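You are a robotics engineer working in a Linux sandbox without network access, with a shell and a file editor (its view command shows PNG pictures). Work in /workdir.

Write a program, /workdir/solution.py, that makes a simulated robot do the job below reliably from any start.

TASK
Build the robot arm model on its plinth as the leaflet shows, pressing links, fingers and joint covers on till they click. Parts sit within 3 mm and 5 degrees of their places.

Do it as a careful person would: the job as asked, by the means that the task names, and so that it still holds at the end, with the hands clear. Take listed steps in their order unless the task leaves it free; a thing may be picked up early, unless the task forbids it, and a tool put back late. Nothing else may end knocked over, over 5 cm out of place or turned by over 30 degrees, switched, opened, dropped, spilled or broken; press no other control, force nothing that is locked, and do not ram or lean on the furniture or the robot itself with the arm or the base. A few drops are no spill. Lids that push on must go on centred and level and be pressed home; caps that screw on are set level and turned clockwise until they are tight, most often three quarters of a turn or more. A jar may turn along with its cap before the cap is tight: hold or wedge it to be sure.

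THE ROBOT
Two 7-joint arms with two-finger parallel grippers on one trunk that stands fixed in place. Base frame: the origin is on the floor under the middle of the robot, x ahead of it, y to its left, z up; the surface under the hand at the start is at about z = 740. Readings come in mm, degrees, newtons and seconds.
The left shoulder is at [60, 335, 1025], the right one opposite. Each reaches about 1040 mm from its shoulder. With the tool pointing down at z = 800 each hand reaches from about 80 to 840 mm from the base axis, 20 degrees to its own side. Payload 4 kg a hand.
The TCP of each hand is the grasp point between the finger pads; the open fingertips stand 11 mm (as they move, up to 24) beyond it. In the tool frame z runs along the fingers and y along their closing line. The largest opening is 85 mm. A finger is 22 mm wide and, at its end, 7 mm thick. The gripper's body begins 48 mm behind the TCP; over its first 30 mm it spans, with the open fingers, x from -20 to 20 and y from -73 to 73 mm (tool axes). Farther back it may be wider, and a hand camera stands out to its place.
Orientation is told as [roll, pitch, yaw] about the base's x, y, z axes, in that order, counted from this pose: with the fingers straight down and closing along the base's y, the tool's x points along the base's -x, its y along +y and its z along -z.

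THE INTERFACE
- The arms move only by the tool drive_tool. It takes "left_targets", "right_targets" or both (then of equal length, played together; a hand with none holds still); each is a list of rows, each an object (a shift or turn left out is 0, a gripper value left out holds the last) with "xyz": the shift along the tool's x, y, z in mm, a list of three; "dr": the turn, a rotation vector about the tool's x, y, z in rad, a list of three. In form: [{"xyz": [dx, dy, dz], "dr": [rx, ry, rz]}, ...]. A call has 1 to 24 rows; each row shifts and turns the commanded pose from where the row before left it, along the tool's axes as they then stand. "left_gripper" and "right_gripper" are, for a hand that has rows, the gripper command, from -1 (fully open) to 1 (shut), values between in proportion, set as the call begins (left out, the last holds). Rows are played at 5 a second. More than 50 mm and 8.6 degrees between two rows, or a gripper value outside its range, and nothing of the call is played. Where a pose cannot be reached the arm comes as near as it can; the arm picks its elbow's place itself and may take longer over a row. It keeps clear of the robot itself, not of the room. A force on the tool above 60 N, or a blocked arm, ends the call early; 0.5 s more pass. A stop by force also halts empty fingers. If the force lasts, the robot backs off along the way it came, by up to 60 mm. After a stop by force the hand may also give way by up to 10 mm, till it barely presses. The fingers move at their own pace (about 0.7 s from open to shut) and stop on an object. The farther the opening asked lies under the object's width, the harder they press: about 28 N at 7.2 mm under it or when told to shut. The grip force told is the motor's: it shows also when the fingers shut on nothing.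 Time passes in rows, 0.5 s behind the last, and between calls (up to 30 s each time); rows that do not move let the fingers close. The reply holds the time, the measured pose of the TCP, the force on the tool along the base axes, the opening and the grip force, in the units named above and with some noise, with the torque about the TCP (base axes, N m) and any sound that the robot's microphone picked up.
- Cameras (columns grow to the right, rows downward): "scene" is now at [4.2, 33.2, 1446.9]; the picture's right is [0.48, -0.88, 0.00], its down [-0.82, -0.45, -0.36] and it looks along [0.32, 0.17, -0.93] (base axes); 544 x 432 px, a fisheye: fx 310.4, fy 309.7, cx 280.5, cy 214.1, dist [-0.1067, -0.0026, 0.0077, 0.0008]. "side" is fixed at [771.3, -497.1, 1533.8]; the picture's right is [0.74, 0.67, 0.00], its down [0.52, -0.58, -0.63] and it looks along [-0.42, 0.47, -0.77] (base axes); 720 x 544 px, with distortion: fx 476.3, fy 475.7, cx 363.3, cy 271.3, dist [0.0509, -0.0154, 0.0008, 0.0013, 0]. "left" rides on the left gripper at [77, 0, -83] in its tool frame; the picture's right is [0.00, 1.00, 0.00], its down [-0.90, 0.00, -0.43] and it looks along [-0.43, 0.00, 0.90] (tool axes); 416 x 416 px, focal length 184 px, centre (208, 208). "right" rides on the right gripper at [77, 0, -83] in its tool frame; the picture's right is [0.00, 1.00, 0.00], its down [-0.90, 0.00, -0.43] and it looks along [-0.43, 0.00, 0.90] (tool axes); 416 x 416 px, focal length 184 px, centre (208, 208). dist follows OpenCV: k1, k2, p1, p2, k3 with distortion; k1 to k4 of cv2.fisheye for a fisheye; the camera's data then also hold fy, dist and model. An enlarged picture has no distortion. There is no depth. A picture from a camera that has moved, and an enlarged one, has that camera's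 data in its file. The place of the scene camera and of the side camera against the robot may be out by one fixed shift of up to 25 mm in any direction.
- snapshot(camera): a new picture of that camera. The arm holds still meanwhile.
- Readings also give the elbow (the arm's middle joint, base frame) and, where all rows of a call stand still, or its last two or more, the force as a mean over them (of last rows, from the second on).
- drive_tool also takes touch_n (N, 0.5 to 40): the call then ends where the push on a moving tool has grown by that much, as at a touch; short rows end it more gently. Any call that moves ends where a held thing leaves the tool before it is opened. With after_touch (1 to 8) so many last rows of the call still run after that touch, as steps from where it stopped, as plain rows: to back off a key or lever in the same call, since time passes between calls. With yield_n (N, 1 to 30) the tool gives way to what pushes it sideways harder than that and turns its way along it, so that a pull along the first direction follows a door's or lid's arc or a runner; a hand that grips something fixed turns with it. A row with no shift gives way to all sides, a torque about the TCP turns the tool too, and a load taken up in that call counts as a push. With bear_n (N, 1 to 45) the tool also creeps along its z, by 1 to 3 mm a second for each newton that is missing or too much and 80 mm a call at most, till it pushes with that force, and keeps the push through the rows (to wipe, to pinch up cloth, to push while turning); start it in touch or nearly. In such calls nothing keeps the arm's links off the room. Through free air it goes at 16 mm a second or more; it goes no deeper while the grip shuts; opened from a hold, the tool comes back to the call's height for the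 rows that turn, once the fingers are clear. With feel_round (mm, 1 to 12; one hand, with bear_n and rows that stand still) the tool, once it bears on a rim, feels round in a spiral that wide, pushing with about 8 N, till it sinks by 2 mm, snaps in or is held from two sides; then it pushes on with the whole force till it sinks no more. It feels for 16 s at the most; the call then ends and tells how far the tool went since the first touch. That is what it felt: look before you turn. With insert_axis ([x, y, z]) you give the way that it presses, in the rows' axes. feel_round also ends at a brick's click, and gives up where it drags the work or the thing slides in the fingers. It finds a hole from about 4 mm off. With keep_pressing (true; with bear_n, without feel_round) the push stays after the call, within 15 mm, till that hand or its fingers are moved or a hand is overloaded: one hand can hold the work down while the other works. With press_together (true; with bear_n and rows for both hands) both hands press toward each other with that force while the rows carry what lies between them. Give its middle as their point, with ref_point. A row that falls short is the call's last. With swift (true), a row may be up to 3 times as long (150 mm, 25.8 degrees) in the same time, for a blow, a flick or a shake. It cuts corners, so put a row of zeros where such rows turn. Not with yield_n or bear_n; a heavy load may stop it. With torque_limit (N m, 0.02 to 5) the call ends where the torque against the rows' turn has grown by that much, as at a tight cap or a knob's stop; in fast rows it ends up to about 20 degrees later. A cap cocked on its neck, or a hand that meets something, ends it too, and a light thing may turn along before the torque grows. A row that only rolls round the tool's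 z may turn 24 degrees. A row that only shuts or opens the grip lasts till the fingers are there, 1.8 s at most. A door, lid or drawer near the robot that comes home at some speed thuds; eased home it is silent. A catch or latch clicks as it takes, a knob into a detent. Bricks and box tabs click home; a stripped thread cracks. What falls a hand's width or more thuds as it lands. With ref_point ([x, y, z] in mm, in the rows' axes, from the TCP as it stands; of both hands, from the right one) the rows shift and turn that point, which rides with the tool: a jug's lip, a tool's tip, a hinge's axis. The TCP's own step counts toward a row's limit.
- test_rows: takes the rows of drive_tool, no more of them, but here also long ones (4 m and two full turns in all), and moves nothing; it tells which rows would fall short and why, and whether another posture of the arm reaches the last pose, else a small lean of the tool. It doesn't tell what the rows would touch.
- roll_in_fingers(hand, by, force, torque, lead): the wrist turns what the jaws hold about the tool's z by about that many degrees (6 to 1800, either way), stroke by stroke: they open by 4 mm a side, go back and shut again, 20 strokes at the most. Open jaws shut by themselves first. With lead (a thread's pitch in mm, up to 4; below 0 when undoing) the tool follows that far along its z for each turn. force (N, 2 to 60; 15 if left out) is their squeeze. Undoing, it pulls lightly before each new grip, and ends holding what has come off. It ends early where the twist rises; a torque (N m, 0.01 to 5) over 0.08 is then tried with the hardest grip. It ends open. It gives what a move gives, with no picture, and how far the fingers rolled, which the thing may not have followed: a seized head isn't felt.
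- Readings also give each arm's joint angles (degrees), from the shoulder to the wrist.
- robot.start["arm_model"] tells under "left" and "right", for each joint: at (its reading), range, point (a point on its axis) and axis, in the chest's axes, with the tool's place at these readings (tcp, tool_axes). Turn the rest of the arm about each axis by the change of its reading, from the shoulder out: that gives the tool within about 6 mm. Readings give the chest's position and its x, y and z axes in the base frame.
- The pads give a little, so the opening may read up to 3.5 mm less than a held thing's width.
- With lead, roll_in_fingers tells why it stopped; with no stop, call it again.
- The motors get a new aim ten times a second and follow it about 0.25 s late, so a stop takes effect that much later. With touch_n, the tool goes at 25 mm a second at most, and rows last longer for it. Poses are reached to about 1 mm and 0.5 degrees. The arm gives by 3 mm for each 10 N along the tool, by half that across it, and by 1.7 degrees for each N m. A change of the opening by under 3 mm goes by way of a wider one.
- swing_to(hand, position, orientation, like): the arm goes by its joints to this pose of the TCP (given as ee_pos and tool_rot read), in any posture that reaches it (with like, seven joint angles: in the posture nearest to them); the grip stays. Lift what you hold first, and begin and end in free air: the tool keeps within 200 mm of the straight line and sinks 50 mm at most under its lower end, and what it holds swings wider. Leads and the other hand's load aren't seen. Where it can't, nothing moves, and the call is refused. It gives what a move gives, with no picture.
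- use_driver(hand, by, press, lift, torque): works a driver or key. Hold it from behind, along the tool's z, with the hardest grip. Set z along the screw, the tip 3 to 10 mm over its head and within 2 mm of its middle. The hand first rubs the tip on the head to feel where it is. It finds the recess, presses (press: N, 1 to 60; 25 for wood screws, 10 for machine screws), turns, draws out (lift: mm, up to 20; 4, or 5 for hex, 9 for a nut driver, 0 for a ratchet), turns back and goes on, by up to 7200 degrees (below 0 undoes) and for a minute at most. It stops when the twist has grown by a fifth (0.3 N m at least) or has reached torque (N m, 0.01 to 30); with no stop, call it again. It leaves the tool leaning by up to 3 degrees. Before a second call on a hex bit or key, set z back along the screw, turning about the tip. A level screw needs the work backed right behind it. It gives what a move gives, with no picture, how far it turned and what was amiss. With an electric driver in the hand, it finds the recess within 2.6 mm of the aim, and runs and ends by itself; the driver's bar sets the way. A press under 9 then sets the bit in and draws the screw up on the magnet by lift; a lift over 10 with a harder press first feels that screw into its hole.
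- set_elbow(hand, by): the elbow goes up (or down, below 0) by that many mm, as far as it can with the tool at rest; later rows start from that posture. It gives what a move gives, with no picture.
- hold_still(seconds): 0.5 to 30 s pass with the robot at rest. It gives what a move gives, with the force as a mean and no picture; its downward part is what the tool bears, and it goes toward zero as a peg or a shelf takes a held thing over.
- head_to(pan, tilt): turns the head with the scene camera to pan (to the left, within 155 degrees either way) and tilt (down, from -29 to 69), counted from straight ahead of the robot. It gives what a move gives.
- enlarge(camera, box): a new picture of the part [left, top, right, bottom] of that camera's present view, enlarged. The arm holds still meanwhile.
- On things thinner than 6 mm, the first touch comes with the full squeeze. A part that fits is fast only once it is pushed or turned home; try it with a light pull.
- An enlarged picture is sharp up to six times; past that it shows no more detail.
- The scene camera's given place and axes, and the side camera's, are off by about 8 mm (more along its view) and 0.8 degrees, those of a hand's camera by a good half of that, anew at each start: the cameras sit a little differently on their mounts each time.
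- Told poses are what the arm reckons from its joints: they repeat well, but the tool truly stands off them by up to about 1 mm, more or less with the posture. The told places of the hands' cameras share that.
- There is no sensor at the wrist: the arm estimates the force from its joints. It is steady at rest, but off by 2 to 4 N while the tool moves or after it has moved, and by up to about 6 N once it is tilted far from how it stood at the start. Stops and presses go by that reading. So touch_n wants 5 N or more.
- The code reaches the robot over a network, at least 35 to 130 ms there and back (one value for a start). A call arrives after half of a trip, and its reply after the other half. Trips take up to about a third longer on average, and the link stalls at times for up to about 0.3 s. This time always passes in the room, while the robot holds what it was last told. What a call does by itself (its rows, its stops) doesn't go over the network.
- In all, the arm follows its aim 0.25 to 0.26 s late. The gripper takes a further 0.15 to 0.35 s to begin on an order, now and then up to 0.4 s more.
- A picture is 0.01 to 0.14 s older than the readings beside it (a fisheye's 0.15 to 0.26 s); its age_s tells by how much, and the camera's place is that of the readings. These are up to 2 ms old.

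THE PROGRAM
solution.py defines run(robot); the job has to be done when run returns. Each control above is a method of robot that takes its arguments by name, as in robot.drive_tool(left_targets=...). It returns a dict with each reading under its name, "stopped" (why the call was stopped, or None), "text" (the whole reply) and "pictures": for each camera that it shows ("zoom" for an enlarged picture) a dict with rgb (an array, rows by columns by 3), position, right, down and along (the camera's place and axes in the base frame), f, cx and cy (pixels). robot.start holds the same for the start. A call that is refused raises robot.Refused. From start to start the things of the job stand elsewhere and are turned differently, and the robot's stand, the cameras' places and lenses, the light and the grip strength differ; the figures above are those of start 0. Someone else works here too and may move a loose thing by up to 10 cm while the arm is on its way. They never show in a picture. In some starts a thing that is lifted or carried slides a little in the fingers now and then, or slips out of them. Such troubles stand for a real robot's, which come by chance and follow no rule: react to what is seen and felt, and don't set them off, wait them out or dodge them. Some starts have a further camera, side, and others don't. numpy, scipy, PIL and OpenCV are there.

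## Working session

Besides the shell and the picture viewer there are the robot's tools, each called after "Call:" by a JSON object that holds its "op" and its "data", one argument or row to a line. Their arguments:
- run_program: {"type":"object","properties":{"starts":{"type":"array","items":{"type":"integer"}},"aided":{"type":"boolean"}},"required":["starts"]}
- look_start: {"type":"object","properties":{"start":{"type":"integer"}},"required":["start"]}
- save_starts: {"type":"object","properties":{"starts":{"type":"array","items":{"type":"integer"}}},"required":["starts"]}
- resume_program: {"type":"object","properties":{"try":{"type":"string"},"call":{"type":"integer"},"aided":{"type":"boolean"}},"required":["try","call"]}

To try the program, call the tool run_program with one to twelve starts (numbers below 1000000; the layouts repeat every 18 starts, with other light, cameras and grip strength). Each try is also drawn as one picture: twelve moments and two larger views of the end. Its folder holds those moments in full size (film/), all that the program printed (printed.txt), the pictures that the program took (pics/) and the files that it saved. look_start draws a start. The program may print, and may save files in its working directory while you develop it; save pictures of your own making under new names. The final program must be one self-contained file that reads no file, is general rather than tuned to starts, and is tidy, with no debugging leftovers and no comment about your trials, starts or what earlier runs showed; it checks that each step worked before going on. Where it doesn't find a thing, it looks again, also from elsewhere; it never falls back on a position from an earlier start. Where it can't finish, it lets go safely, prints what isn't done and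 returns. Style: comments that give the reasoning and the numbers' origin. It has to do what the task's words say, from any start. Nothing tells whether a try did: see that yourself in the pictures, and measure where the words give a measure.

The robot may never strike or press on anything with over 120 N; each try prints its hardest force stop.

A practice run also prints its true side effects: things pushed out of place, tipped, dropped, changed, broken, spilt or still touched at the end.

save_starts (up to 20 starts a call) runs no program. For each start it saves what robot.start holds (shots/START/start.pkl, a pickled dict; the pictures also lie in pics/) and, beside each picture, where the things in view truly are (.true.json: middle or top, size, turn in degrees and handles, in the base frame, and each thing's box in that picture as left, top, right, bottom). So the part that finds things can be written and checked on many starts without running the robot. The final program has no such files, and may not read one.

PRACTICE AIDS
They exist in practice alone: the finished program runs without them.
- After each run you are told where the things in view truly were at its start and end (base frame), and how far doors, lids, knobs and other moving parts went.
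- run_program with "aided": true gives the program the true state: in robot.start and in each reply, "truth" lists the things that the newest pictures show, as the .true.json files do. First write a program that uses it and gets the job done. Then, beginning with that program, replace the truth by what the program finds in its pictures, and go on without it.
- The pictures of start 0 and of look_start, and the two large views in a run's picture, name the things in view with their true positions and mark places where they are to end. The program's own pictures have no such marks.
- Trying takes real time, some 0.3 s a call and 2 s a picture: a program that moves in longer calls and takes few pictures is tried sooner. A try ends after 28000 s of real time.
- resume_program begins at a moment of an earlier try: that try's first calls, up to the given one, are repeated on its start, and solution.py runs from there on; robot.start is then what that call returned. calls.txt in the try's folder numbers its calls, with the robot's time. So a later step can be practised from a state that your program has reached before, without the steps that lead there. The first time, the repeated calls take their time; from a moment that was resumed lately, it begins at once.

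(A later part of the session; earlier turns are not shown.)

```bash
cd /workdir && cat src/a_head.py src/b_parts.py src/c_vision.py
```

```text
import itertools

import cv2
import numpy as np
from scipy.cluster.hierarchy import fcluster, linkage
from scipy.spatial import ConvexHull, cKDTree
from scipy.spatial.transform import Rotation

X, Y, Z = np.eye(3)
TOOL_DOWN = np.diag([-1.0, 1.0, -1.0])      # the tool's axes at roll = pitch = yaw = 0


class Trouble(Exception):
    """A step did not work; the caller looks again and tries anew."""


# --------------------------------------------------------------------------------------
# Poses: 4 x 4 matrices in mm
# --------------------------------------------------------------------------------------

def pose(R=np.eye(3), p=(0, 0, 0)):
    T = np.eye(4)
    T[:3, :3], T[:3, 3] = R, p
    return T


def shift(*p):
    return pose(p=np.ravel(p))


def turn(axis, degrees):
    return pose(cv2.Rodrigues(np.asarray(axis, float) * np.radians(degrees))[0])


def inv(T):
    return pose(T[:3, :3].T, -T[:3, :3].T @ T[:3, 3])


def apply(T, points):
    return np.asarray(points, float) @ T[:3, :3].T + T[:3, 3]


def rotvec(T):
    return Rotation.from_matrix(T[:3, :3]).as_rotvec()


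def from_six(d):
    """The pose made of a shift (mm) and a rotation vector (rad)."""
    return pose(cv2.Rodrigues(np.array(d[3:], float))[0], d[:3])


def to_six(T):
    return np.r_[T[:3, 3], rotvec(T)]


def apart(A, B):
    """Distance (mm) and angle (degrees) between two poses."""
    d = to_six(inv(A) @ B)
    return np.linalg.norm(d[:3]), np.degrees(np.linalg.norm(d[3:]))


def unit(v):
    return v / np.linalg.norm(v, axis=-1, keepdims=True)


def heading(T):
    return np.degrees(np.arctan2(T[1, 0], T[0, 0]))


def levelled(T, z):
    """The same place and heading, flat at that height."""
    return shift(T[0, 3], T[1, 3], z) @ turn(Z, heading(T))


def tool_pose(position, rpy):
    return pose(Rotation.from_euler("xyz", rpy, degrees=True).as_matrix() @ TOOL_DOWN, position)


# --------------------------------------------------------------------------------------
# The kit
#
# Sizes are those of the parts, measured in enlarged pictures. A part's frame has its origin
# in the mouth of its socket, x to the model's right, y up in the finished model and z out of
# its face, so a part that lies pegs up has z up and its origin on the table.
# --------------------------------------------------------------------------------------

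def circle(x, y, radius, n=48):
    a = np.arange(n) * 2 * np.pi / n
    return np.c_[x + radius * np.cos(a), y + radius * np.sin(a)]


def hull(*points):
    points = np.vstack(points)
    return points[cv2.convexHull(points.astype(np.float32), returnPoints=False)[:, 0]]


def prism(outline, z0, z1, chamfer=0.0):
    """The corners of a convex prism with chamfered ends."""
    along = unit(np.roll(outline, -1, 0) - outline)
    inward = np.c_[-along[:, 1], along[:, 0]]
    before = np.roll(inward, 1, 0)
    end = outline + chamfer * (inward + before) / (1 + np.sum(inward * before, 1))[:, None]
    rings = ((end, z0), (outline, z0 + chamfer), (outline, z1 - chamfer), (end, z1))
    return np.vstack([np.c_[ring, np.full(len(ring), z)] for ring, z in rings])


def box(x, y, z):
    return np.array(list(itertools.product(x, y, z)), float)


def surface(piece, gap=5.0):
    """Points at most about gap mm apart over a piece, taken as a prism along z."""
    outline = hull(piece[:, :2]).astype(np.float32)
    low, high = piece.min(0), piece.max(0)
    x, y, z = (np.linspace(a, b, int((b - a) / gap) + 2) for a, b in zip(low, high))
    flat = [p for p in itertools.product(x, y) if cv2.pointPolygonTest(outline, p, False) >= 0]
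    for a, b in zip(outline, np.roll(outline, -1, 0)):
        flat += list(np.linspace(a, b, int(np.linalg.norm(b - a) / gap) + 1, endpoint=False))
    return np.array([(*p, h) for p in flat for h in z[[0, -1]]])


class Kind:
    """A part's colour and shape: convex pieces, the plate first; pegs are (x, y, radius, length)."""

    def __init__(self, name, colour, outline, thick, pegs=(), more=(), foot=0.0):
        self.name, self.colour, self.thick, self.pegs = name, colour, thick, pegs
        self.solid = [prism(outline, foot, thick, min(0.7, thick - foot)), *more]
        self.pieces = self.solid + [prism(circle(x, y, r, 16), thick, thick + length)
                                    for x, y, r, length in pegs]
        self.corners = np.vstack(self.pieces)
        self.points = np.vstack([surface(piece) for piece in self.pieces])
        self.middle = np.r_[(self.corners.min(0) + self.corners.max(0))[:2] / 2, (foot + thick) / 2]
        self.radius = np.linalg.norm((self.corners - self.middle)[:, :2], axis=1).max()

    def peg_length(self, at):
        return next(length for x, y, _, length in self.pegs if (x, y) == at)


def rounded(xs, ys, radius):
    return hull(*(circle(x, y, radius) for x in xs for y in ys))


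ELBOW = (-35, 92)                       # from the shoulder, on the upper arm
WRIST = (108, 22)                       # from the elbow, on the forearm
KNUCKLES = ((-17, -35), (17, -35))      # from the wrist, on the gripper body
HOLE = (-18, 26)                        # the middle of the plinth's hole; its label is at -y
TENON = np.vstack([box((-16, 16), (-70.8, -52), (0,)), box((-12, 12), (-70.8, -52), (20,)),
                   box((-14.6, 14.6), (-72,), (1.2,)), box((-11, 11), (-72,), (18.8,))])

PLINTH = Kind("plinth", "grey", rounded((-63, 63), (-44, 44), 12), 26)
LABEL = Kind("plinth's label", "yellow", hull(box((-56, 56), (-50, -32), (0,))[:, :2]), 26, foot=26)
POST = Kind("shoulder post", "green", hull(circle(0, 0, 25.9), [(-23, -52), (23, -52)]), 20,
            [(0, 0, 10, 11)], [TENON])
UPPER = Kind("upper arm", "blue", hull(circle(0, 0, 23.9), circle(*ELBOW, 19.9)), 16,
             [(*ELBOW, 8.5, 10), (0, 0, 7.5, 7)])
FORE = Kind("forearm", "green", hull(circle(0, 0, 19.9), circle(*WRIST, 15.9)), 14,
            [(*WRIST, 7, 9), (0, 0, 7, 7)])
BODY = Kind("gripper body", "blue", hull(circle(0, 0, 15.95), rounded((-23, 23), (-41, -29), 4)), 14,
            [(*KNUCKLES[0], 4.8, 8), (*KNUCKLES[1], 4.8, 8), (0, 0, 6, 7)])
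FINGER = Kind("finger", "orange", hull(circle(0, 0, 9), circle(0, -40, 4)), 12)
LARGE, MEDIUM, SMALL = (Kind(f"{size} cover", "grey", hull(circle(0, 0, radius)), 11)
                        for size, radius in (("large", 19), ("medium", 16), ("small", 13)))
COVERS = (LARGE, MEDIUM, SMALL)
KINDS = (POST, UPPER, FORE, BODY, FINGER, *COVERS)


class Thing:
    """A part at a pose."""

    def __init__(self, kind, T=np.eye(4)):
        self.kind, self.T = kind, T

    def middle(self):
        return apply(self.T, self.kind.middle)

    def corners(self):
        return apply(self.T, self.kind.corners)

    def pieces(self):
        return [apply(self.T, piece) for piece in self.kind.pieces]

    def points(self):
        return apply(self.T, self.kind.points)


def tip_length(opening):
    """How far the fingertips stand beyond the TCP (11 mm open, 24 mm shut; their link swings)."""
    return float(np.interp(opening, [0, 20, 40, 60, 85], [24, 24, 22.6, 19.1, 11.2]))


class Hold:
    """A way to grip a lying part: where, with the camera toward which side, leaning how far.

    The lean is about the closing line, toward the camera, so the pads stay flat on the part's
    sides. G is the tool's pose in the part's frame. The fingertips end lift mm over the part's
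    back: they touch neither the table nor, later, the part that it is pressed on.
    """

    def __init__(self, kind, at, side, lean=0, width=None, lift=2.0, play=16.0, rank=0):
        frame = shift(*at, 0) @ turn(Z, side)
        if width is None:
            along, across, _ = apply(inv(frame), kind.points).T
            across = across[np.abs(along) <= 11]            # a pad is 22 mm wide
            width, frame = np.ptp(across), frame @ shift(0, (across.max() + across.min()) / 2, 0)
        self.side, self.lean, self.width, self.opening = side, lean, width, min(width + play, 85)
        self.rank = rank        # the lower, the safer
        low_corner = 11 * np.sin(np.radians(abs(lean)))
        self.G = (frame @ shift(-lean / 6, 0, lift + low_corner) @ turn(Y, lean) @ turn(X, 180)
                  @ shift(0, 0, -tip_length(width - 2)))


def direction(v):
    return np.degrees(np.arctan2(v[1], v[0]))


# For building, a part is held at its socket, so that the push goes straight through the grip.
# The three low joints get a lean, which lifts the level arm clear of what lies on the table.
BUILD = {POST: ((0, -2), 90, 15), UPPER: ((-1, 3), direction(ELBOW), 15),
         FORE: ((4, 1), direction(WRIST), 0), BODY: ((0, -14.5), 180, 0), FINGER: ((0, -3), 90, 0),
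         LARGE: ((0, 0), 90, 8), MEDIUM: ((0, 0), 90, 0), SMALL: ((0, 0), 90, 0)}


def carrying_holds(kind):
    """The holds for moving a part about the table, the upright ones first."""
    if kind is PLINTH:      # too wide for the jaws, but the wall between its hole and its back is not
        return [Hold(kind, (HOLE[0], 46), side, lean, width=20, lift=12, play=6)
                for lean in (0, -12) for side in (0, 180)]
    grips = {POST: [((0, -8), 90)],
             UPPER: [(np.multiply(ELBOW, 0.45), direction(ELBOW))],
             FORE: [(np.multiply(WRIST, 0.45), direction(WRIST))],
             BODY: [((0, -14.5), 0), ((0, -35), 90)],
             FINGER: [((0, -8), 90), ((0, -17), 0), ((0, -8), 60), ((0, -8), 120)]}
    grips = grips.get(kind, [((0, 0), side) for side in range(0, 180, 30)])
    return [Hold(kind, at, side + back, lean, rank=rank * (kind not in COVERS))
            for lean in (0, -20, 20, -35, -48) for rank, (at, side) in enumerate(grips) for back in (0, 180)]


class Step:
    """A step of the leaflet: a part, its seat in the plinth's frame, and the step that bears it."""

    def __init__(self, kind, host=None, at=(0, 0), name=None):
        self.kind, self.host, self.name = kind, host, name or kind.name
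        self.hold = Hold(kind, *BUILD[kind])
        if host is None:    # upright in the hole, its shoulders on the plinth, its peg to the label
            self.seat = shift(HOLE[0], HOLE[1] + POST.thick / 2, PLINTH.thick + 52) @ turn(X, 90)
        else:
            self.seat = host.seat @ shift(*at, host.kind.thick)
        self.way = -Z if host is None else Y        # the way it goes in, in the plinth's frame
        self.depth = 20 if host is None else host.kind.peg_length(at)
        # The rearmost part on the joint's axis is the one to brace.
        self.backing = host.host if host and host.host and at == (0, 0) else host


def leaflet():
    post = Step(POST)
    upper = Step(UPPER, post)
    fore = Step(FORE, upper, ELBOW)
    body = Step(BODY, fore, WRIST)
    fingers = [Step(FINGER, body, at, f"{which} finger") for at, which in zip(KNUCKLES, ("inner", "outer"))]
    return [post, upper, fore, body, *fingers, Step(SMALL, body), Step(MEDIUM, fore), Step(LARGE, upper)]



STEPS = leaflet()

# --------------------------------------------------------------------------------------
# Measuring: a known shape is fitted to the edges in pictures
# --------------------------------------------------------------------------------------

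class View:
    """A picture without distortion, and the camera's pose (x right, y down, z along)."""

    def __init__(self, picture, mount_error=np.eye(4), hidden=()):
        axes = np.array([picture["right"], picture["down"], picture["along"]]).T
        self.told = pose(Rotation.from_matrix(axes).as_matrix(), picture["position"])
        self.T = self.told @ mount_error
        self.rgb = np.asarray(picture["rgb"], np.float32)
        self.f = picture["f"]
        self.centre = np.array([picture["cx"], picture["cy"]]) - 0.5    # in array indices
        self.size = np.array(self.rgb.shape[1::-1])
        self.hidden = list(hidden)      # convex pieces (base frame) that cover part of the view

    def project(self, points, T=None):
        v = apply(inv(self.T if T is None else T), points)
        return self.centre + self.f * v[..., :2] / np.maximum(v[..., 2:], 1.0)

    def rays(self, pixels):
        flat = (np.asarray(pixels, float) - self.centre) / self.f
        return np.concatenate([flat, np.ones_like(flat[..., :1])], -1) @ self.T[:3, :3].T

    def on_level(self, pixels, z):
        rays = self.rays(pixels)
        return self.T[:3, 3] + rays * (z - self.T[2, 3]) / rays[..., 2:]

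    def scale(self, point):
        """Pixels to a millimetre at that point."""
        return self.f / max(apply(inv(self.T), point)[2], 1.0)

    def sample(self, pixels):
        pixels = pixels.astype(np.float32)
        return cv2.remap(self.rgb, pixels[..., 0], pixels[..., 1], cv2.INTER_LINEAR)

    def mask(self, pieces, margin=0):
        mask = np.zeros(self.rgb.shape[:2], np.uint8)
        for piece in pieces:
            depth = apply(inv(self.T), piece)[:, 2] - 15        # what is nearer than that is cut off
            front, back = piece[depth > 0, None], piece[depth <= 0]
            if not len(front):
                continue
            share = depth[depth > 0, None] / (depth[depth > 0, None] - depth[depth <= 0])
            cut = np.concatenate([front, front + share[..., None] * (back - front)], 1).reshape(-1, 3)
            corners = cv2.convexHull(np.round(np.clip(self.project(cut), -1e6, 1e6)).astype(np.int32))
            cv2.fillConvexPoly(mask, corners, 1)
            if margin:
                cv2.polylines(mask, [corners], True, 1, 2 * margin + 1)
        return mask


def likeness(rgb, colour):
    """0 to 1: how much a pixel has that colour. Ratios of channels hold in shadow too."""
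    r, g, b = np.moveaxis(rgb, -1, 0)
    lead = {"green": g - np.maximum(r, 0.8 * b + 0.2 * r),
            "blue": b - np.maximum(r, 0.7 * g + 0.3 * r),
            "orange": np.minimum(r - b, 2 * (r - g)) * 0.6,
            "yellow": np.minimum(np.minimum(r, g) - b, 2 * g - r - b + 10)}[colour]
    return np.clip((lead / (rgb.max(-1) + 12) - 0.08) / 0.17, 0, 1)


def rim_points(view, T, kind, around=()):
    """Points (in the part's frame) on its outline in the view, and the outward normals there."""
    points, normals = [], []
    for piece in kind.solid:
        pixels = view.project(apply(T, piece))
        ring = cv2.convexHull(pixels.astype(np.float32), returnPoints=False)[:, 0]
        a, b = ring, np.roll(ring, -1)
        side = pixels[b] - pixels[a]
        length = np.linalg.norm(side, axis=1) + 1e-9
        ends = np.cumsum(length)
        spots = np.arange(1, ends[-1], np.clip(ends[-1] / 150, 2, 6))
        k = np.searchsorted(ends, spots)
        share = (1 - (ends[k] - spots) / length[k])[:, None]
        point = piece[a[k]] * (1 - share) + piece[b[k]] * share
        normal = (side / length[:, None])[k] @ np.array([[0, -1], [1, 0]])
        others = [apply(T, other) for other in kind.pieces if other is not piece]
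        covered = view.mask([*others, *around, *view.hidden], 3)
        covered[:4], covered[-4:], covered[:, :4], covered[:, -4:] = 1, 1, 1, 1
        u = np.clip(np.round(view.project(apply(T, point))), 0, view.size - 1).astype(int)
        seen = covered[u[:, 1], u[:, 0]] == 0
        points.append(point[seen])
        normals.append(normal[seen])
    return np.vstack(points), np.vstack(normals)


def find_edges(view, pixels, normals, colour, reach):
    """How far (px) along each normal the part really ends; NaN where no such edge is in reach."""
    step, depth = 0.5, 7        # each side of an edge is averaged over 7 steps of half a pixel
    s = np.arange(-round(reach / step) - depth, round(reach / step) + depth + 1) * step
    line = pixels[:, None] + s[None, :, None] * normals[:, None]
    across = (normals @ np.array([[0, 1], [-1, 0]]))[:, None]
    rgb = np.mean([view.sample(line + k * across) for k in (-1.5, 0, 1.5)], 0)
    inside = -np.log(rgb.max(-1) + 10) if colour == "grey" else likeness(rgb, colour)
    total = np.cumsum(inside, 1) / depth
    fall = 2 * total[:, depth:-depth] - total[:, :-2 * depth] - total[:, 2 * depth:]
    rows = np.arange(len(pixels))
    best = np.argmax(fall - 0.25 * np.abs(s[depth:-depth]) / max(reach, 3), 1)
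    clear = fall[rows, best] > (0.2 if colour == "grey" else 0.35)
    # The colour ratio tells which edge it is, the steepest change next to it tells where.
    slope = np.linalg.norm(rgb[:, 2:] - rgb[:, :-2], axis=2)
    near = best[:, None] + depth - 1 + np.arange(-4, 5)
    peak = near[rows, np.argmax(slope[rows[:, None], near], 1)]
    before, at, after = (slope[rows, peak + k] for k in (-1, 0, 1))
    fine = np.clip(0.5 * (before - after) / np.minimum(before - 2 * at + after, -1e-6), -1, 1)
    found = s[peak + 1] + fine * step
    spot = pixels + found[:, None] * normals
    clear &= np.all((spot > 2) & (spot < view.size - 3), 1)
    return np.where(clear, found, np.nan)


def match(view, T, kind, reach_mm, around=()):
    """Rim points with the edge pixels found for them, and how many points were tried."""
    points, normals = rim_points(view, T, kind, around)
    if not len(points):
        return points, normals, normals, 0
    pixels = view.project(apply(T, points))
    reach = max(2.0, reach_mm * view.scale(apply(T, kind.middle)))
    off = find_edges(view, pixels, normals, kind.colour, reach)
    ok = np.isfinite(off)
    return points[ok], normals[ok], (pixels + off[:, None] * normals)[ok], len(points)


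def solve_robustly(misses, d, spread, cut):
    """Gauss-Newton on misses(d) in px, with Tukey's weights; d has the given prior spread."""
    nudge = np.diag(spread) * 1e-3
    for _ in range(4):
        miss = misses(d)
        J = np.array([misses(d + n) - miss for n in nudge]).T * 1e3
        weight = np.clip(1 - (miss / cut) ** 2, 0, 1) ** 2 / (0.5 * cut) ** 2
        normal = J.T @ (J * weight[:, None]) + np.eye(len(d))
        d = d - spread * np.linalg.solve(normal, J.T @ (weight * miss) + d / spread)
    return d


def spread_of(shifts, turns):
    return np.r_[np.broadcast_to(shifts, 3), np.radians(np.broadcast_to(turns, 3))]


def fit(parts, guess, views, spread, reach=5.0, around=(), prior=None):
    """The pose of a rigid group of parts, and the share of its visible rim that lies on an edge.

    spread tells how far the pose may be from the prior (else the guess), along and about the
    group's own axes; around are other pieces, over which the rim is not used.
    """
    prior = guess if prior is None else prior
    d = to_six(inv(prior) @ guess)
    scale = max(view.scale(apply(guess, parts[-1].middle())) for view in views)
    for mm in [*np.geomspace(reach, 0.6, 5), 0.5]:
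        T, found = prior @ from_six(d), []
        for view, part in itertools.product(views, parts):
            others = [apply(T, piece) for other in parts if other is not part for piece in other.pieces()]
            points, *rest = match(view, T @ part.T, part.kind, mm, [*around, *others])
            found.append((view, apply(part.T, points), *rest))
        if sum(len(m[1]) for m in found) < 12:
            return guess, 0.0

        def misses(d):
            T = prior @ from_six(d)
            return np.concatenate([np.sum((view.project(apply(T, points)) - edges) * normals, 1)
                                   for view, points, normals, edges, _ in found])

        d = solve_robustly(misses, d, spread, max(1.2, 1.3 * mm * scale * min(1, mm)))
    close = np.abs(misses(d)) < max(0.8, 0.25 * scale)
    return prior @ from_six(d), close.sum() / max(sum(m[4] for m in found), 40)
```

```bash
cd /workdir && cat src/d_kin.py src/e_arm.py src/f_room.py
```

```text
# --------------------------------------------------------------------------------------
# The arms' kinematics
# --------------------------------------------------------------------------------------

class Chain:
    """One arm's joints, from robot.start["arm_model"]."""

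    MARGIN = np.array([15, 8, 15, 5, 20, 8, 14])   # degrees kept from the joints' ends

    def __init__(self, model, chest):
        self.at = np.array(model["at"])
        self.range = np.array(model["range"])
        self.points = apply(chest, model["point"])
        self.axes = unit(np.array(model["axis"]) @ chest[:3, :3].T)
        self.tool = chest @ pose(Rotation.from_matrix(np.array(model["tool_axes"]).T).as_matrix(),
                                 model["tcp"])
        self.shoulder = self.points[1]
        self.side = np.sign(self.shoulder[1])
        self.wrist = apply(inv(self.tool), self.points[5])
        self.span = np.linalg.norm(self.points[[3, 5]] - self.points[[1, 3]], axis=1)

    def forward(self, q):
        """The tool's pose, and a point on each joint's axis and that axis."""
        R, t = np.eye(3), np.zeros(3)
        points, axes = np.empty((7, 3)), np.empty((7, 3))
        for j, angle in enumerate(np.radians(q - self.at)):
            points[j], axes[j] = R @ self.points[j] + t, R @ self.axes[j]
            R = R @ cv2.Rodrigues(self.axes[j] * angle)[0]
            t = points[j] - R @ self.points[j]
        return pose(R, t) @ self.tool, points, axes

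    def refine(self, goal, q):
        """Newton steps from q to the goal; joint 3, which sets the elbow, stays."""
        q, free = np.array(q, float), [0, 1, 3, 4, 5, 6]
        for _ in range(30):
            T, points, axes = self.forward(q)
            error = np.r_[(goal[:3, 3] - T[:3, 3]) / 300, rotvec(goal @ inv(T))]
            if np.abs(error).max() < 1e-3:
                return q
            J = np.hstack([np.cross(axes, T[:3, 3] - points) / 300, axes]).T[:, free]
            step = np.degrees(J.T @ np.linalg.solve(J @ J.T + 1e-3 * np.eye(6), error))
            q[free] += step * min(1, 30 / np.abs(step).max())
        return None

    def within(self, q, share=1.0):
        """Whether the joints keep that share of their margins."""
        margin = share * self.MARGIN
        return bool(np.all((q > self.range[:, 0] + margin) & (q < self.range[:, 1] - margin)))

    def solve(self, goal):
        """Joint angles for the pose with the elbow high and outward, or None.

        The wrist is bent the way it is at the start, so no move has to pass its straight posture.
        """
        to_wrist = apply(goal, self.wrist) - self.shoulder
        upper, lower = self.span
        bend = (to_wrist @ to_wrist - upper ** 2 - lower ** 2) / (2 * upper * lower)
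        if not np.cos(np.radians(self.range[3, 1] - self.MARGIN[3])) < bend < np.cos(np.radians(25)):
            return None
        bearing = -self.side * np.degrees(np.arctan2(to_wrist[1], to_wrist[0]))
        for elbow in (-45, -62, -20, -78, 5):
            q = np.array([bearing + elbow / 2, 45, elbow, np.degrees(np.arccos(bend)), 20, 60, 0])
            T, _, axes = self.forward(q)
            q[6] += np.degrees(rotvec(goal @ inv(T)) @ axes[6])
            q = self.refine(goal, q)
            if q is None:
                continue
            if q[5] < 0:
                q = np.r_[q[:4], q[4] + 180, -q[5], q[6] + 180]
            q = (q + 180) % 360 - 180
            if q[5] > 18 and self.within(q):
                return q
        return None

# --------------------------------------------------------------------------------------
# Moving an arm and using its camera
# --------------------------------------------------------------------------------------

def finger_boxes(opening):
    """Boxes (x, y and z ranges in the tool frame) round the pads, then round the links behind them."""
    tip, half = tip_length(opening), opening / 2
    one = np.array([((-11, 11), (half, half + 7.5), (tip - 38, tip)),
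                    ((-11, 11), (half + 7, half + 15), (tip - 50, tip - 14)),
                    ((-20, 20), (half - 4, half + 15), (-48, tip - 38)),
                    ((-14, 14), (half + 15, half + 33), (-48, tip - 44)),
                    ((-20, 20), (0, 73), (-78, -48))])
    other = one.copy()
    other[:, 1] = -one[:, 1, ::-1]
    return np.stack([one, other], 1).reshape(-1, 3, 2)


# The rest of the hand, as seen in pictures: the gripper's housing, the camera, the wrist's visor.
HAND = np.array([((-62, 40), (-45, 45), (-145, -70)),
                 ((0, 93), (-16, 16), (-110, -68)),
                 ((0, 88), (-47, 47), (-195, -145))], float)
LIMBS = np.array([46, 52, 55])      # radii of the wrist, the forearm and the upper arm


class Arm:
    def __init__(self, rig, name):
        self.rig, self.name = rig, name
        start = rig.robot.start
        self.chain = Chain(start["arm_model"][name],
                           pose(np.array(start["chest axes"]).T, start["chest position"]))
        self.aim = self.now()           # the commanded pose, which the rows count from
        self.lens = View(start["pictures"][name])
        self.mount = inv(self.now()) @ self.lens.told
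        self.mount_error = np.eye(4)
        self.load = None                # the part it holds, as a Thing in the tool frame
        self.hold = None                # and how it holds it

    def read(self, what):
        return np.array(self.rig.reading[f"{self.name}_{what}"], float)

    def now(self):
        return tool_pose(self.read("ee_pos"), self.read("tool_rot"))

    def joints(self):
        return self.read("joint angles")

    def force(self):
        return self.read("force")

    def opening(self):
        return float(self.read("grip_width"))

    def camera(self):
        """The camera's pose in the tool frame."""
        return self.mount @ self.mount_error

    def drive(self, rows, opening=None, **options):
        if opening is not None:
            options[f"{self.name}_gripper"] = float(1 - 2 * np.clip(opening, 0, 85) / 85)
        return self.rig.call("drive_tool", **{f"{self.name}_targets": rows}, **options)

    def move(self, *goals, step=40.0, rest=0, opening=None, **options):
        """Straight lines through the goals, step mm a row. Returns why it stopped, or None."""
        poses = [self.aim]
        for goal in goals:
            start = poses[-1]
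            d = to_six(inv(start) @ goal)
            n = max(1, int(np.ceil(np.linalg.norm(d[:3]) / step)), int(np.ceil(apart(start, goal)[1] / 8)))
            poses += [start @ from_six(d * k / n) for k in range(1, n + 1)]
        poses += [poses[-1]] * rest
        rows = [to_six(inv(a) @ b) for a, b in zip(poses, poses[1:])]
        rows = [{"xyz": d[:3].tolist(), "dr": d[3:].tolist()} for d in rows]
        for k in range(0, len(rows), 24):
            reply = self.drive(rows[k:k + 24], opening, **options)
            self.aim = poses[min(k + 24, len(rows))]
            if reply["stopped"] or "out of reach" in reply["text"]:
                self.aim = self.now()
                return reply["stopped"] or "out of reach"
        return None

    def go(self, *goals, **options):
        """A move through free air, where any stop is trouble."""
        stop = self.move(*goals, **options)
        if stop:
            raise Trouble(f"{self.name} arm: {stop}")

    def settle(self, goal, within=0.35, step=40.0):
        """Goes to the goal and takes out what the joints' friction leaves over."""
        self.go(goal, rest=2, step=step)
        for _ in range(4):
            distance, angle = apart(self.now(), goal)
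            if distance < within and angle < within:
                break
            self.go(self.aim @ inv(self.now()) @ goal, rest=2)

    def grip(self, opening):
        self.move(self.aim, opening=opening)

    def swing(self, goal, q):
        rpy = Rotation.from_matrix(goal[:3, :3] @ TOOL_DOWN).as_euler("xyz", degrees=True)
        try:
            reply = self.rig.call("swing_to", hand=self.name, position=goal[:3, 3].tolist(),
                                  orientation=rpy.tolist(), like=np.asarray(q).tolist())
        except self.rig.robot.Refused as refusal:
            raise Trouble(f"{self.name} arm: {refusal}") from None
        self.aim = self.now() if reply["stopped"] else goal
        if reply["stopped"]:
            raise Trouble(f"{self.name} arm: {reply['stopped']}")

    def view(self, points=None, margin=8.0):
        """A picture: the whole view, or enlarged round these points and so many mm more."""
        if points is None:
            picture = self.rig.call("snapshot", camera=self.name)["pictures"][self.name]
        else:
            T, full = self.now() @ self.camera(), self.lens.size[0]
            pixels = np.clip(self.lens.project(points, T), 0, full)
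            low, high = pixels.min(0), pixels.max(0)
            room = margin * self.lens.f / max(apply(inv(T), points)[:, 2].mean(), 50)
            half = np.clip((high - low).max() / 2 + room, full / 12, full / 2)      # six times at most
            centre = np.clip((low + high) / 2, half, full - half)
            window = np.r_[centre - half, centre + half].tolist()
            picture = self.rig.call("enlarge", camera=self.name, box=window)["pictures"]["zoom"]
        hidden = [apply(self.now(), box(*ranges)) for ranges in finger_boxes(self.opening())]
        return View(picture, self.mount_error, hidden)


class Rig:
    """The robot with its latest readings."""

    def __init__(self, robot):
        self.robot, self.reading, self.heard = robot, dict(robot.start), ""
        self.left, self.right = Arm(self, "left"), Arm(self, "right")

    def call(self, control, **arguments):
        reply = getattr(self.robot, control)(**arguments)
        self.reading.update(reply)
        self.heard += " " + str(reply.get("heard") or "")
        return reply



# --------------------------------------------------------------------------------------
# The room: what is where, and ways for an arm that touch nothing
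# --------------------------------------------------------------------------------------

class Room:
    def __init__(self):
        self.level = 740.0          # the table's height as the task gives it; measured later
        self.outline = None         # the table's top
        self.tall = []              # the corners of tall things that are no part of the kit
        self.low = []               # and of low ones
        self.loose = []             # the parts that lie about
        self.plinth = None
        self.built = []             # the steps that are done

    def placed(self, step):
        return Thing(step.kind, self.plinth.T @ step.seat)

    def model(self):
        return [self.plinth, *map(self.placed, self.built)] if self.plinth else []

    def things(self, but=()):
        return [thing for thing in self.loose + self.model() if thing not in but]

    def pieces(self, but=()):
        return [piece for thing in self.things(but) for piece in thing.pieces()]

    def points(self, but=()):
        return np.vstack([np.zeros((1, 3)), *(thing.points() for thing in self.things(but)),
                          *map(skin, self.tall + self.low)])

    def inside(self, point):
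        """How far a point is from the table's edge; below 0 it is off the table."""
        return cv2.pointPolygonTest(self.outline, (float(point[0]), float(point[1])), True)


def skin(corners, gap=12.0):
    """Points at most about gap mm apart over the convex hull of the corners."""
    points = []
    for a, b, c in corners[ConvexHull(corners).simplices]:
        n = int(np.linalg.norm([a - b, b - c, c - a], axis=1).max() / gap) + 1
        i, j = np.triu_indices(n + 1)
        points.append(a + np.outer(i, b - a) / n + np.outer(n - j, c - a) / n)
    points = np.vstack(points)
    return points[np.unique(np.round(points / (0.7 * gap)), axis=0, return_index=True)[1]]


def to_segment(points, a, b):
    along = np.clip((points - a) @ (b - a) / ((b - a) @ (b - a)), 0, 1)
    return np.linalg.norm(points - a - along[:, None] * (b - a), axis=1)


def limbs(chain, q):
    """The tool's pose, and the ends and the radius of each limb."""
    T, joints, _ = chain.forward(q)
    ends = [apply(T, (0, 0, -185)), joints[5], joints[3], joints[1]]
    return T, list(zip(ends, ends[1:], LIMBS))


def balls(arm, q):
    """Balls (x, y, z, radius) that together hold an arm at these joint angles, with its load."""
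    T, parts = limbs(arm.chain, q)
    found = [np.c_[np.linspace(a, b, 12), np.full(12, radius + 3)] for a, b, radius in parts]
    for ranges in np.vstack([finger_boxes(arm.opening()), HAND]):
        grid = box(*(np.linspace(a, b, int((b - a) / 22) + 2) for a, b in ranges))
        found.append(np.c_[apply(T, grid), np.full(len(grid), 3)])
    if arm.load:
        points = apply(T, arm.load.points()[::3])
        found.append(np.c_[points, np.zeros(len(points))])
    return np.vstack(found)


class Space:
    """The free space for one arm, as things stand now."""

    def __init__(self, room, arm, but=(), more=(), alone=False):
        """Leaves out the things in but, adds those in more; if alone, the other arm is left out."""
        self.room, self.arm, self.chain = room, arm, arm.chain
        points = np.vstack([room.points(but), *(thing.points() for thing in more)])
        self.balls = np.c_[points, np.zeros(len(points))]
        if not alone:
            other = arm.rig.left if arm is arm.rig.right else arm.rig.right
            self.balls = np.vstack([self.balls, balls(other, other.joints())])
        self.tree = cKDTree(self.balls[:, :3])

    def gap(self, q, opening, load=None, at_table=False):
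        """The least distance (mm) from the arm to anything; at_table, the pads may be on the table."""
        T, parts = limbs(self.chain, q)
        points, radii = self.balls[:, :3], self.balls[:, 3]
        boxes = np.vstack([finger_boxes(opening), HAND])
        local = apply(inv(T), points)
        near = np.linalg.norm(local - (0, 0, -80), axis=1) < 260
        outside = np.abs(local[near, None] - boxes.mean(2)) - np.ptp(boxes, axis=2) / 2
        gaps = [100.0, *(np.linalg.norm(np.maximum(outside, 0), axis=2).min(1) - radii[near])]
        lowest = T[2, 3] + (boxes * T[2, :3, None]).min(2).sum(1)
        gaps += list(lowest[2 * at_table:] - self.room.level)
        for a, b, radius in parts:
            gaps += [np.min(to_segment(points, a, b) - radii) - radius,
                     min(a[2], b[2]) - radius - self.room.level]
        if load:
            held = apply(T @ load.T, load.kind.points[::3])
            distance, nearest = self.tree.query(held)
            gaps += [np.min(distance - radii[nearest]), held[:, 2].min() - self.room.level]
        return min(gaps)

    def reach(self, goal, opening, least, **options):
        """Joint angles for the pose if the arm keeps that far from everything there, else None."""
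        q = self.chain.solve(goal)
        return q if q is not None and self.gap(q, opening, **options) >= least else None

    def free(self, a, b, least):
        """Whether the straight way between two postures keeps that gap, and a load over the table."""
        lever = np.array([950, 950, 650, 700, 400, 400, 150])       # mm from each axis, at most
        length, load = np.abs(np.radians(b - a)) @ lever, self.arm.load
        edge = [self.room.inside(self.chain.forward(q)[0][:3, 3]) for q in (a, b)] if load else []
        done = 0.0
        while done < length:
            q = a + (b - a) * done / length
            gap = self.gap(q, self.arm.opening(), load)
            if gap < least:
                return False
            if load and self.room.inside(self.chain.forward(q)[0][:3, 3]) < min(*edge, 60) - 10:
                return False
            done += gap - least + 10
        return True

    def route(self, end):
        """Postures that lead to the end: straight if that is free, else up and over."""
        start = self.arm.joints()
        least = min(18, *(self.gap(q, self.arm.opening(), self.arm.load) - 3 for q in (start, end)))

        def ways_out(q):
            T = self.chain.forward(q)[0]
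            yield q
            for up, back in ((50, 0), (50, 60), (130, 0), (130, 90), (230, 40)):
                k = self.chain.refine(shift(0, 0, up) @ T @ shift(0, 0, -back), q)
                if k is not None and self.chain.within(k) and self.free(q, k, least):
                    yield k

        if self.free(start, end, least):
            return [end]
        pairs = sorted(itertools.product(enumerate(ways_out(start)), enumerate(ways_out(end))),
                       key=lambda pair: pair[0][0] + pair[1][0])
        for (i, a), (j, b) in pairs[1:]:
            if self.free(a, b, least):
                return [a] * (i > 0) + [b] * (j > 0) + [end]
        for y in (150, 300, 0):
            via = self.chain.solve(tool_pose((420, y * self.chain.side, self.room.level + 320), (0, 0, 180)))
            for (i, a), (j, b) in pairs if via is not None else ():
                for via[6] in (a[6], b[6], (a[6] + b[6]) / 2):
                    if self.free(a, via, least) and self.free(via, b, least):
                        return [a] * (i > 0) + [via] + [b] * (j > 0) + [end]
        raise Trouble(f"no free way for the {self.arm.name} arm")

    def travel(self, goal, q=None):
        """Brings the tool to the goal through free air."""
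        q = self.chain.solve(goal) if q is None else q
        if q is None:
            raise Trouble(f"a pose is out of the {self.arm.name} arm's reach")
        here = self.arm.joints()
        for there in self.route(q):
            # In short swings the robot has no cause to leave the way that was checked.
            n = int(np.abs(there - here)[:6].max() / 50) + 1
            for k in np.linspace(here, there, n + 1)[1:]:
                self.arm.swing(self.chain.forward(k)[0], k)
            here = there
        self.arm.aim = self.chain.forward(q)[0]
```

```bash
cd /workdir && cat src/g_find.py src/h_look.py
```

```text
# --------------------------------------------------------------------------------------
# Finding things in pictures
# --------------------------------------------------------------------------------------

def top_view(tiles, offset):
    """Joins pictures from one place into one that looks straight down, a pixel to about a mm."""
    eye = np.array(tiles[0]["position"])
    top = View({"rgb": np.zeros((950, 1250, 3)), "position": eye, "right": -Y, "down": -X,
                "along": -Z, "f": 720.0, "cx": 550.0, "cy": 1050.0})
    far = eye + 500 * top.rays(np.stack(np.meshgrid(*map(np.arange, top.size)), -1))
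    best = np.zeros(top.rgb.shape[:2])
    for tile in map(View, tiles):
        pixels = tile.project(far)
        depth = np.minimum(pixels, tile.size - 1 - pixels).min(-1)      # from the tile's border
        top.rgb[depth > best] = tile.sample(pixels)[depth > best]
        best = np.maximum(best, depth)
    top.T = shift(offset) @ top.told
    return top


def blobs(mask, least):
    """The connected patches of a mask with at least so many pixels, as (column, row) lists."""
    n, labels, stats, _ = cv2.connectedComponentsWithStats(mask.astype(np.uint8))
    for k in np.flatnonzero(stats[1:, cv2.CC_STAT_AREA] >= least) + 1:
        x, y, w, h = stats[k, :4]
        yield np.argwhere(labels[y:y + h, x:x + w] == k)[:, ::-1] + (x, y)


def disc(size):
    return cv2.getStructuringElement(cv2.MORPH_ELLIPSE, (int(size) | 1,) * 2)


def colour_mask(view, colour, scale):
    """The pixels of that colour; scale is pixels to a mm. Grey is what is darker than its surround."""
    rgb = cv2.GaussianBlur(view.rgb, (0, 0), max(0.6, 0.4 * scale))
    if colour == "grey":
        value = rgb.max(-1) + 5
        surround = cv2.morphologyEx(value, cv2.MORPH_CLOSE, np.ones((int(50 * scale) | 1,) * 2))
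        darkest = cv2.erode(value, np.ones((int(5 * scale) | 1,) * 2))
        brightest = cv2.dilate(value, np.ones((int(5 * scale) | 1,) * 2))
        mask = (value < 0.62 * surround) & (np.ptp(rgb, axis=2) < 0.3 * value + 3)
        # A sharp step from dark to lighter parts a cover from a soft shadow next to it.
        mask &= (brightest < 1.3 * darkest) | (value < (darkest + brightest) / 2)
    else:
        mask = likeness(rgb, colour) > 0.5
        if colour == "yellow":      # closes the lettering
            mask = cv2.morphologyEx(mask.astype(np.uint8), cv2.MORPH_CLOSE, disc(5 * scale))
    return cv2.morphologyEx(mask.astype(np.uint8), cv2.MORPH_OPEN, disc(max(3, 2.5 * scale)))


def overlap(view, blob, T, kind, visible):
    """Moves the pose level till the part's silhouette is centred on the blob; and how alike they are."""
    reach = int(2.5 * kind.radius * view.scale(apply(T, kind.middle)))
    (left, top), (right, bottom) = np.maximum(blob.min(0) - reach, 0), blob.max(0) + reach
    visible, height = visible[top:bottom, left:right], apply(T, kind.middle)[2]
    for _ in range(3):
        drawn = np.zeros_like(visible)
        for piece in kind.pieces:
            outline = np.round(view.project(apply(T, piece)) - (left, top)).astype(np.int32)
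            cv2.fillConvexPoly(drawn, cv2.convexHull(outline), 1)
        moments = cv2.moments(drawn & visible)
        if not moments["m00"]:
            return T, 0.0
        centre = np.array([moments["m10"], moments["m01"]]) / moments["m00"] + (left, top)
        T = shift(view.on_level(blob.mean(0), height) - view.on_level(centre, height)) @ T
    common = drawn[blob[:, 1] - top, blob[:, 0] - left].sum()
    return T, common / (len(blob) + moments["m00"] - common)


def sightings(view, kinds, level, around=()):
    """The parts of these kinds that lie at that level in the view, as (score, Thing), best first."""
    scale = view.f / abs(view.T[2, 3] - level)
    visible = 1 - view.mask([*view.hidden, *around], 1)
    found = []
    for colour in {kind.colour for kind in kinds}:
        for blob in blobs(colour_mask(view, colour, scale) & visible, 100 * scale ** 2):
            if view.rays(blob.mean(0))[2] > -0.3:       # too near the horizon to be on the table
                continue
            rated = []
            for kind in (kind for kind in kinds if kind.colour == colour):
                spot = shift(view.on_level(blob.mean(0), level + kind.middle[2]))
                poses = [spot @ turn(Z, yaw) @ shift(-kind.middle)
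                         for yaw in ([0] if kind in COVERS else range(0, 360, 10))]
                if not 0.55 < len(blob) / (view.mask(Thing(kind, poses[0]).pieces()).sum() + 1) < 1.7:
                    continue
                tried = sorted((overlap(view, blob, T, kind, visible) for T in poses), key=lambda t: -t[1])
                end_for_end = [t for t in tried if apart(t[0], tried[0][0])[1] > 50]
                for T, alike in tried[:1] + end_for_end[:1]:
                    if alike > 0.6:
                        T, score = fit([Thing(kind)], T, [view], spread_of((5, 5, 0.5), (0.2, 0.2, 8)), 4.0, around)
                        rated.append((score + overlap(view, blob, T, kind, visible)[1] - 1, Thing(kind, T)))
            found += sorted(rated, key=lambda pair: -pair[0])[:1]
    return sorted((pair for pair in found if pair[0] > 0.3), key=lambda pair: -pair[0])


def plinth_sightings(view, level, around=(), like=None):
    """The poses of the plinth that go with the labels in the view.

    A label looks the same end for end. It is taken as turned like the given pose, or else so
    that the plinth's dark top lies behind it.
    """
    for _, label in sightings(view, [LABEL], level, around):
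        both = [label.T, label.T @ shift(LABEL.middle) @ turn(Z, 180) @ shift(-LABEL.middle)]
        top = box((-65, -45, 45, 65), (-15, 10, 40), (PLINTH.thick,))
        values = [view.sample(view.project(apply(T, top))[None]).max(-1).mean() for T in both]
        if like is not None:
            yield min(both, key=lambda T: apart(T, like)[1])
        elif min(values) < 0.8 * max(values):
            yield both[np.argmin(values)]


def table_outline(view, level):
    """The hull of the big bright patch, which is the table."""
    value = cv2.GaussianBlur(view.rgb, (0, 0), 2).min(-1).astype(np.uint8)
    limit = cv2.threshold(value[value > 0], 0, 255, cv2.THRESH_OTSU)[0]
    bright = cv2.morphologyEx((value > limit).astype(np.uint8), cv2.MORPH_OPEN, disc(21))
    patch = hull(max(blobs(bright, 1), key=len))
    return hull(view.on_level(patch, level)[:, :2]).astype(np.float32)


def stereo_points(views):
    """Points in space, from corners that are followed through views a few cm apart."""
    greys = [view.rgb.mean(-1).astype(np.uint8) for view in views]
    pixels = [cv2.goodFeaturesToTrack(greys[0], 900, 0.01, 3, mask=1 - views[0].mask(views[0].hidden, 6))]
    for a, b in zip(greys, greys[1:]):
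        pixels.append(cv2.calcOpticalFlowPyrLK(a, b, pixels[-1], None, winSize=(11, 11), maxLevel=3)[0])
    pixels = [p[:, 0] for p in pixels]
    rays = [unit(view.rays(p)) for view, p in zip(views, pixels)]
    across = [np.eye(3) - r[:, :, None] * r[:, None] for r in rays]
    eyes = sum(A @ view.T[:3, 3] for A, view in zip(across, views))
    points = np.linalg.solve(sum(across) + 1e-9 * np.eye(3), eyes[..., None])[..., 0]
    miss = np.max([np.linalg.norm(view.project(points) - p, axis=1) for view, p in zip(views, pixels)], 0)
    return points[miss < 0.6]


def tall_things(points, level):
    """The corners of a leaning box, filled down to the table, round each tall cluster of points."""
    points = points[(points[:, 2] > level + 50) & (np.linalg.norm(points[:, :2], axis=1) < 1250)]
    if len(points) < 20:
        return []
    points = points[cKDTree(points).query(points, 4)[0][:, 3] < 35]      # stray matches stand alone
    groups = fcluster(linkage(points), 70, "distance") if len(points) > 1 else np.zeros(len(points))
    found = []
    for cluster in (points[groups == k] for k in np.unique(groups)):
        if len(cluster) < 20 or np.percentile(cluster[:, 2], 90) < level + 100:
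            continue
        normal = np.linalg.svd(cluster - cluster.mean(0), full_matrices=False)[2][2]
        along = unit(np.cross(Z, normal))
        up = np.cross(normal, along)
        axes = np.array([along, up * np.sign(up[2]), normal])
        local = cluster @ axes.T
        blank = 14          # the margin of a sheet shows no corners
        corners = box(np.percentile(local[:, 0], (1, 99)) + (-blank, blank),
                      [np.percentile(local[:, 1], 99.5) + 2 * blank],
                      np.percentile(local[:, 2], (15, 85))) @ axes
        foot = corners - np.outer(corners[:, 2] - level, axes[1] / max(axes[1, 2], 0.7))
        found.append(np.vstack([corners, foot, corners * (1, 1, 0) + level * Z]))
    return found


def low_things(view, level, around):
    """The corners of a prism round each coloured patch that is too big for a part, such as cloth."""
    rgb = cv2.GaussianBlur(view.rgb, (0, 0), 2)
    coloured = (np.ptp(rgb, axis=2) > 0.35 * rgb.max(-1) + 10) & (view.mask(around, 10) == 0)
    found = []
    for blob in blobs(cv2.morphologyEx(coloured.astype(np.uint8), cv2.MORPH_OPEN, disc(7)), 9000):
        rim = view.on_level(hull(blob), level + 15)[:, :2]
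        middle = rim.mean(0)
        # Heaped cloth: thin at its rim, and up to 6 cm high farther in.
        found.append(np.vstack([np.c_[middle + (rim - middle) * size, np.full(len(rim), level + height)]
                                for size, height in ((1, 0), (1, 25), (0.75, 60))]))
    return found


# --------------------------------------------------------------------------------------
# Looking round
# --------------------------------------------------------------------------------------

class Surveyor:
    """Keeps the room's description true to what the cameras show."""

    def __init__(self, robot):
        self.rig, self.room = Rig(robot), Room()
        self.arms = (self.rig.left, self.rig.right)
        self.head_offset = np.zeros(3)      # from the head camera's told place to its real one

    def travel(self, arm, goal, q=None):
        Space(self.room, arm).travel(goal, q)

    def park(self, *arms):
        """High and to the side: out of the other arm's way and out of the head camera's view."""
        for arm in arms:
            goal = tool_pose((420, 400 * arm.chain.side, self.room.level + 320), (0, 0, 90 * arm.chain.side))
            if apart(arm.now(), goal)[0] > 10:
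                self.travel(arm, goal)

    def overview(self):
        """The table from above, joined from six enlargements that overlap."""
        self.park(*self.arms)
        if np.abs(np.subtract(self.rig.reading["head pan, tilt"], (0, 60))).max() > 1:
            self.rig.call("head_to", pan=0, tilt=60)
            self.rig.call("hold_still", seconds=0.5)        # its pictures are up to 0.26 s old
        tiles = [self.rig.call("enlarge", camera="scene", box=[u, v, u + 160, v + 160])["pictures"]["zoom"]
                 for v in (60, 195) for u in (60, 192, 324)]
        return top_view(tiles, self.head_offset)

    def map_tall_things(self):
        """Each hand looks ahead from where nothing can stand, from four places 3 cm apart."""
        points = []
        for arm in self.arms:
            side = arm.chain.side
            first = tool_pose((400, 130 * side, self.room.level + 310), (0, 50, 180))
            self.travel(arm, first)
            views = []
            for outward, up in ((0, 0), (30, 0), (60, 10), (60, 45)):
                arm.go(shift(0, outward * side, up) @ first, rest=2)
                views.append(arm.view())
            points.append(stereo_points(views))
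            self.park(arm)
        self.room.tall = tall_things(np.vstack(points), self.room.level)

    def find_plinth(self, top):
        room = self.room
        T = next(plinth_sightings(top, room.level, room.tall), None)
        if T is None:
            raise Trouble("the plinth is not to be seen")
        room.plinth = Thing(PLINTH, T)

    def survey(self):
        """Finds the plinth, and the parts that are not built in yet, from above."""
        room, top = self.room, self.overview()
        room.outline = table_outline(top, room.level)
        try:
            self.find_plinth(top)
        except Trouble:
            if not room.built:      # the model may hide its own label; it is then looked for by hand
                raise
        wanted = [step.kind for step in STEPS if step not in room.built]
        around = room.tall + [piece for thing in room.model() for piece in thing.pieces()]
        room.loose = []
        for _, thing in sightings(top, KINDS, room.level, around):
            if thing.kind in wanted and room.inside(thing.middle()) > 0:
                wanted.remove(thing.kind)
                room.loose.append(thing)
        room.low = low_things(top, room.level, room.tall + room.pieces())
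        log('SURVEY', [(t.kind.name, *t.middle()[:2].round().tolist()) for t in room.loose], 'MISSING', [k.name for k in wanted], len(room.tall), len(room.low))  #DEV
        return top

    def camera_pose(self, arm, target, distance, yaw, lean):
        """The tool's pose for looking at the target; a lean of 25 degrees has the tool upright."""
        camera = (shift(target) @ turn(Z, yaw) @ turn(Y, -lean) @ pose(np.array([Y, X, -Z]).T)
                  @ shift(0, 0, -distance))
        return camera @ inv(arm.camera())

    def calibrate(self, arm):
        """Finds how the hand's camera really sits, and the table's height, from the plinth's label.

        The label has to come out at the same place from five sides; the views are picked to be
        as different as the arm allows.
        """
        room, space = self.room, Space(self.room, arm)
        label = Thing(LABEL, room.plinth.T)
        poses = [self.camera_pose(arm, label.middle(), distance, yaw, lean)
                 for lean, distance in ((25, 230), (-8, 230), (52, 250)) for yaw in range(0, 360, 30)]
        poses = [(T, q) for T in poses if (q := space.reach(T, 85, 35)) is not None]
        if len(poses) < 5:
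            raise Trouble(f"the {arm.name} camera cannot look at the plinth")
        chosen = [poses.pop(0)]
        for _ in range(4):
            unlike = [min(apart(T, other)[1] + 150 * np.linalg.norm(T[:3, 2] - other[:3, 2])
                          for other, _ in chosen) for T, _ in poses]
            chosen.append(poses.pop(int(np.argmax(unlike))))
        found = []
        for T, q in sorted(chosen, key=lambda pair: pair[1][6]):
            space.travel(T, q)
            arm.go(arm.aim, rest=1)
            if not found:           # the head camera's word is good to some 4 cm only
                view = arm.view(label.corners(), 90)
                label.T = next(plinth_sightings(view, room.level, room.tall, label.T), label.T)
            view = arm.view(label.corners(), 20)
            T, score = fit([Thing(LABEL)], label.T, [view], spread_of(8, (1, 1, 2)), 14.0)
            if score < 0.6:
                raise Trouble("the plinth's label is not where it was")
            found.append((view, *match(view, T, LABEL, 0.5)[:3]))
        prior = levelled(T, room.level)

        def misses(d):
            error, T = from_six(d[:6]), prior @ from_six(d[6:])
            return np.concatenate([np.sum((view.project(apply(T, points), view.told @ error) - edges)
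                                          * normals, 1) for view, points, normals, edges in found])

        # The mount is off by about 5 mm and 0.5 degrees; the plinth lies level.
        d, spread = np.zeros(12), np.r_[spread_of(6, 0.6), spread_of(20, (0.02, 0.02, 5))]
        for cut in (200, 50, 12, 5):
            d = solve_robustly(misses, d, spread, cut)
        log('CAL', arm.name, d[:3], np.degrees(d[3:6]), 'level', room.level + d[8], 'miss', np.percentile(np.abs(misses(d)), (50, 90)))  #DEV
        if np.percentile(np.abs(misses(d)), 90) > 4:
            raise Trouble("the views of the plinth's label disagree")
        arm.mount_error = from_six(d[:6])
        self.park(arm)
        return prior @ from_six(d[6:])

    def get_bearings(self):
        room, top = self.room, self.survey()
        T = self.calibrate(self.rig.right)
        room.plinth.T = levelled(T, room.level)
        T = self.calibrate(self.rig.left)
        room.level = T[2, 3]
        top = self.overview()
        self.find_plinth(top)
        seen, score = fit([Thing(LABEL)], room.plinth.T, [top], spread_of((5, 5, 30), (0.2, 0.2, 3)), 3.0)
        offset = self.head_offset + apply(T, LABEL.middle) - apply(seen, LABEL.middle)
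        if score < 0.6 or np.linalg.norm(offset) > 70:
            raise Trouble("the cameras disagree about the plinth")
        self.head_offset = offset
        self.survey()
        log('BEARINGS', offset, room.level)  #DEV

    def look_at(self, arm, thing):
        """Sets a lying part's pose from the hand's camera; returns how far it was from the old one."""
        room, old = self.room, thing.T
        around = room.tall + [piece for other in room.model() if other is not thing for piece in other.pieces()]
        for margin in (22, 130):        # it may have been moved by up to 10 cm
            view = arm.view(thing.corners(), margin)
            if thing is room.plinth:
                poses = list(plinth_sightings(view, room.level, room.tall, old))
            else:
                kinds = [kind for kind in KINDS if kind.colour == thing.kind.colour]
                twins = [other.middle() for other in room.loose if other.kind is thing.kind and other is not thing]
                poses = [seen.T for _, seen in sightings(view, kinds, room.level, around)
                         if seen.kind is thing.kind
                         and all(np.linalg.norm(seen.middle() - twin) > 15 for twin in twins)]
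            if poses:
                thing.T = levelled(poses[0], room.level)
                if thing.kind in COVERS:
                    thing.T[:3, :3] = old[:3, :3]
                moved = np.linalg.norm(thing.corners() - apply(old, thing.kind.corners), axis=1).max()
                log('LOOK', thing.kind.name, margin, thing.middle(), round(heading(thing.T), 1), 'moved', round(moved, 1), check(self, thing))  #DEV
                return moved
        raise Trouble(f"the {thing.kind.name} is not where it was")

    def find_model(self, views, spread, reach, around=()):
        """Sets the model's pose from the edges of its coloured parts and of the label."""
        room = self.room
        parts = [Thing(LABEL), *(Thing(step.kind, step.seat) for step in room.built if step.kind not in COVERS)]
        around = [*around, *(piece for thing in room.loose for piece in thing.pieces()),
                  *(piece for step in room.built if step.kind in COVERS for piece in room.placed(step).pieces())]
        T, score = fit(parts, room.plinth.T, views, spread, reach, around, levelled(room.plinth.T, room.level))
        log('MODEL', round(score, 2), T[:3, 3], np.degrees(rotvec(inv(levelled(T, 0)) @ T))[:2], round(heading(T), 2), check(self, Thing(PLINTH, T)))  #DEV
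        show('model', views, [Thing(p.kind, T @ p.T) for p in parts], around)  #DEV
        if score < 0.45:
            raise Trouble("the model is not where it was")
        room.plinth.T = T

    def find_load(self, arm):
        """Sets the pose of the held part in the tool's frame."""
        kind, T = arm.load.kind, arm.now() @ arm.load.T
        view = arm.view(apply(T, kind.corners), 10)
        around = [piece for thing in self.room.things() for piece in thing.pieces()
                  if thing.kind.colour == kind.colour]
        found, score = fit([Thing(kind)], T, [view], spread_of(2, 3), 5.0, around)
        log('LOAD', kind.name, round(score, 2), (d := to_six(inv(T) @ found))[:3], np.degrees(d[3:]))  #DEV
        show('load', [view], [Thing(kind, found)], around)  #DEV
        if score > 0.5:
            arm.load.T = inv(arm.now()) @ found
        return score > 0.5
```

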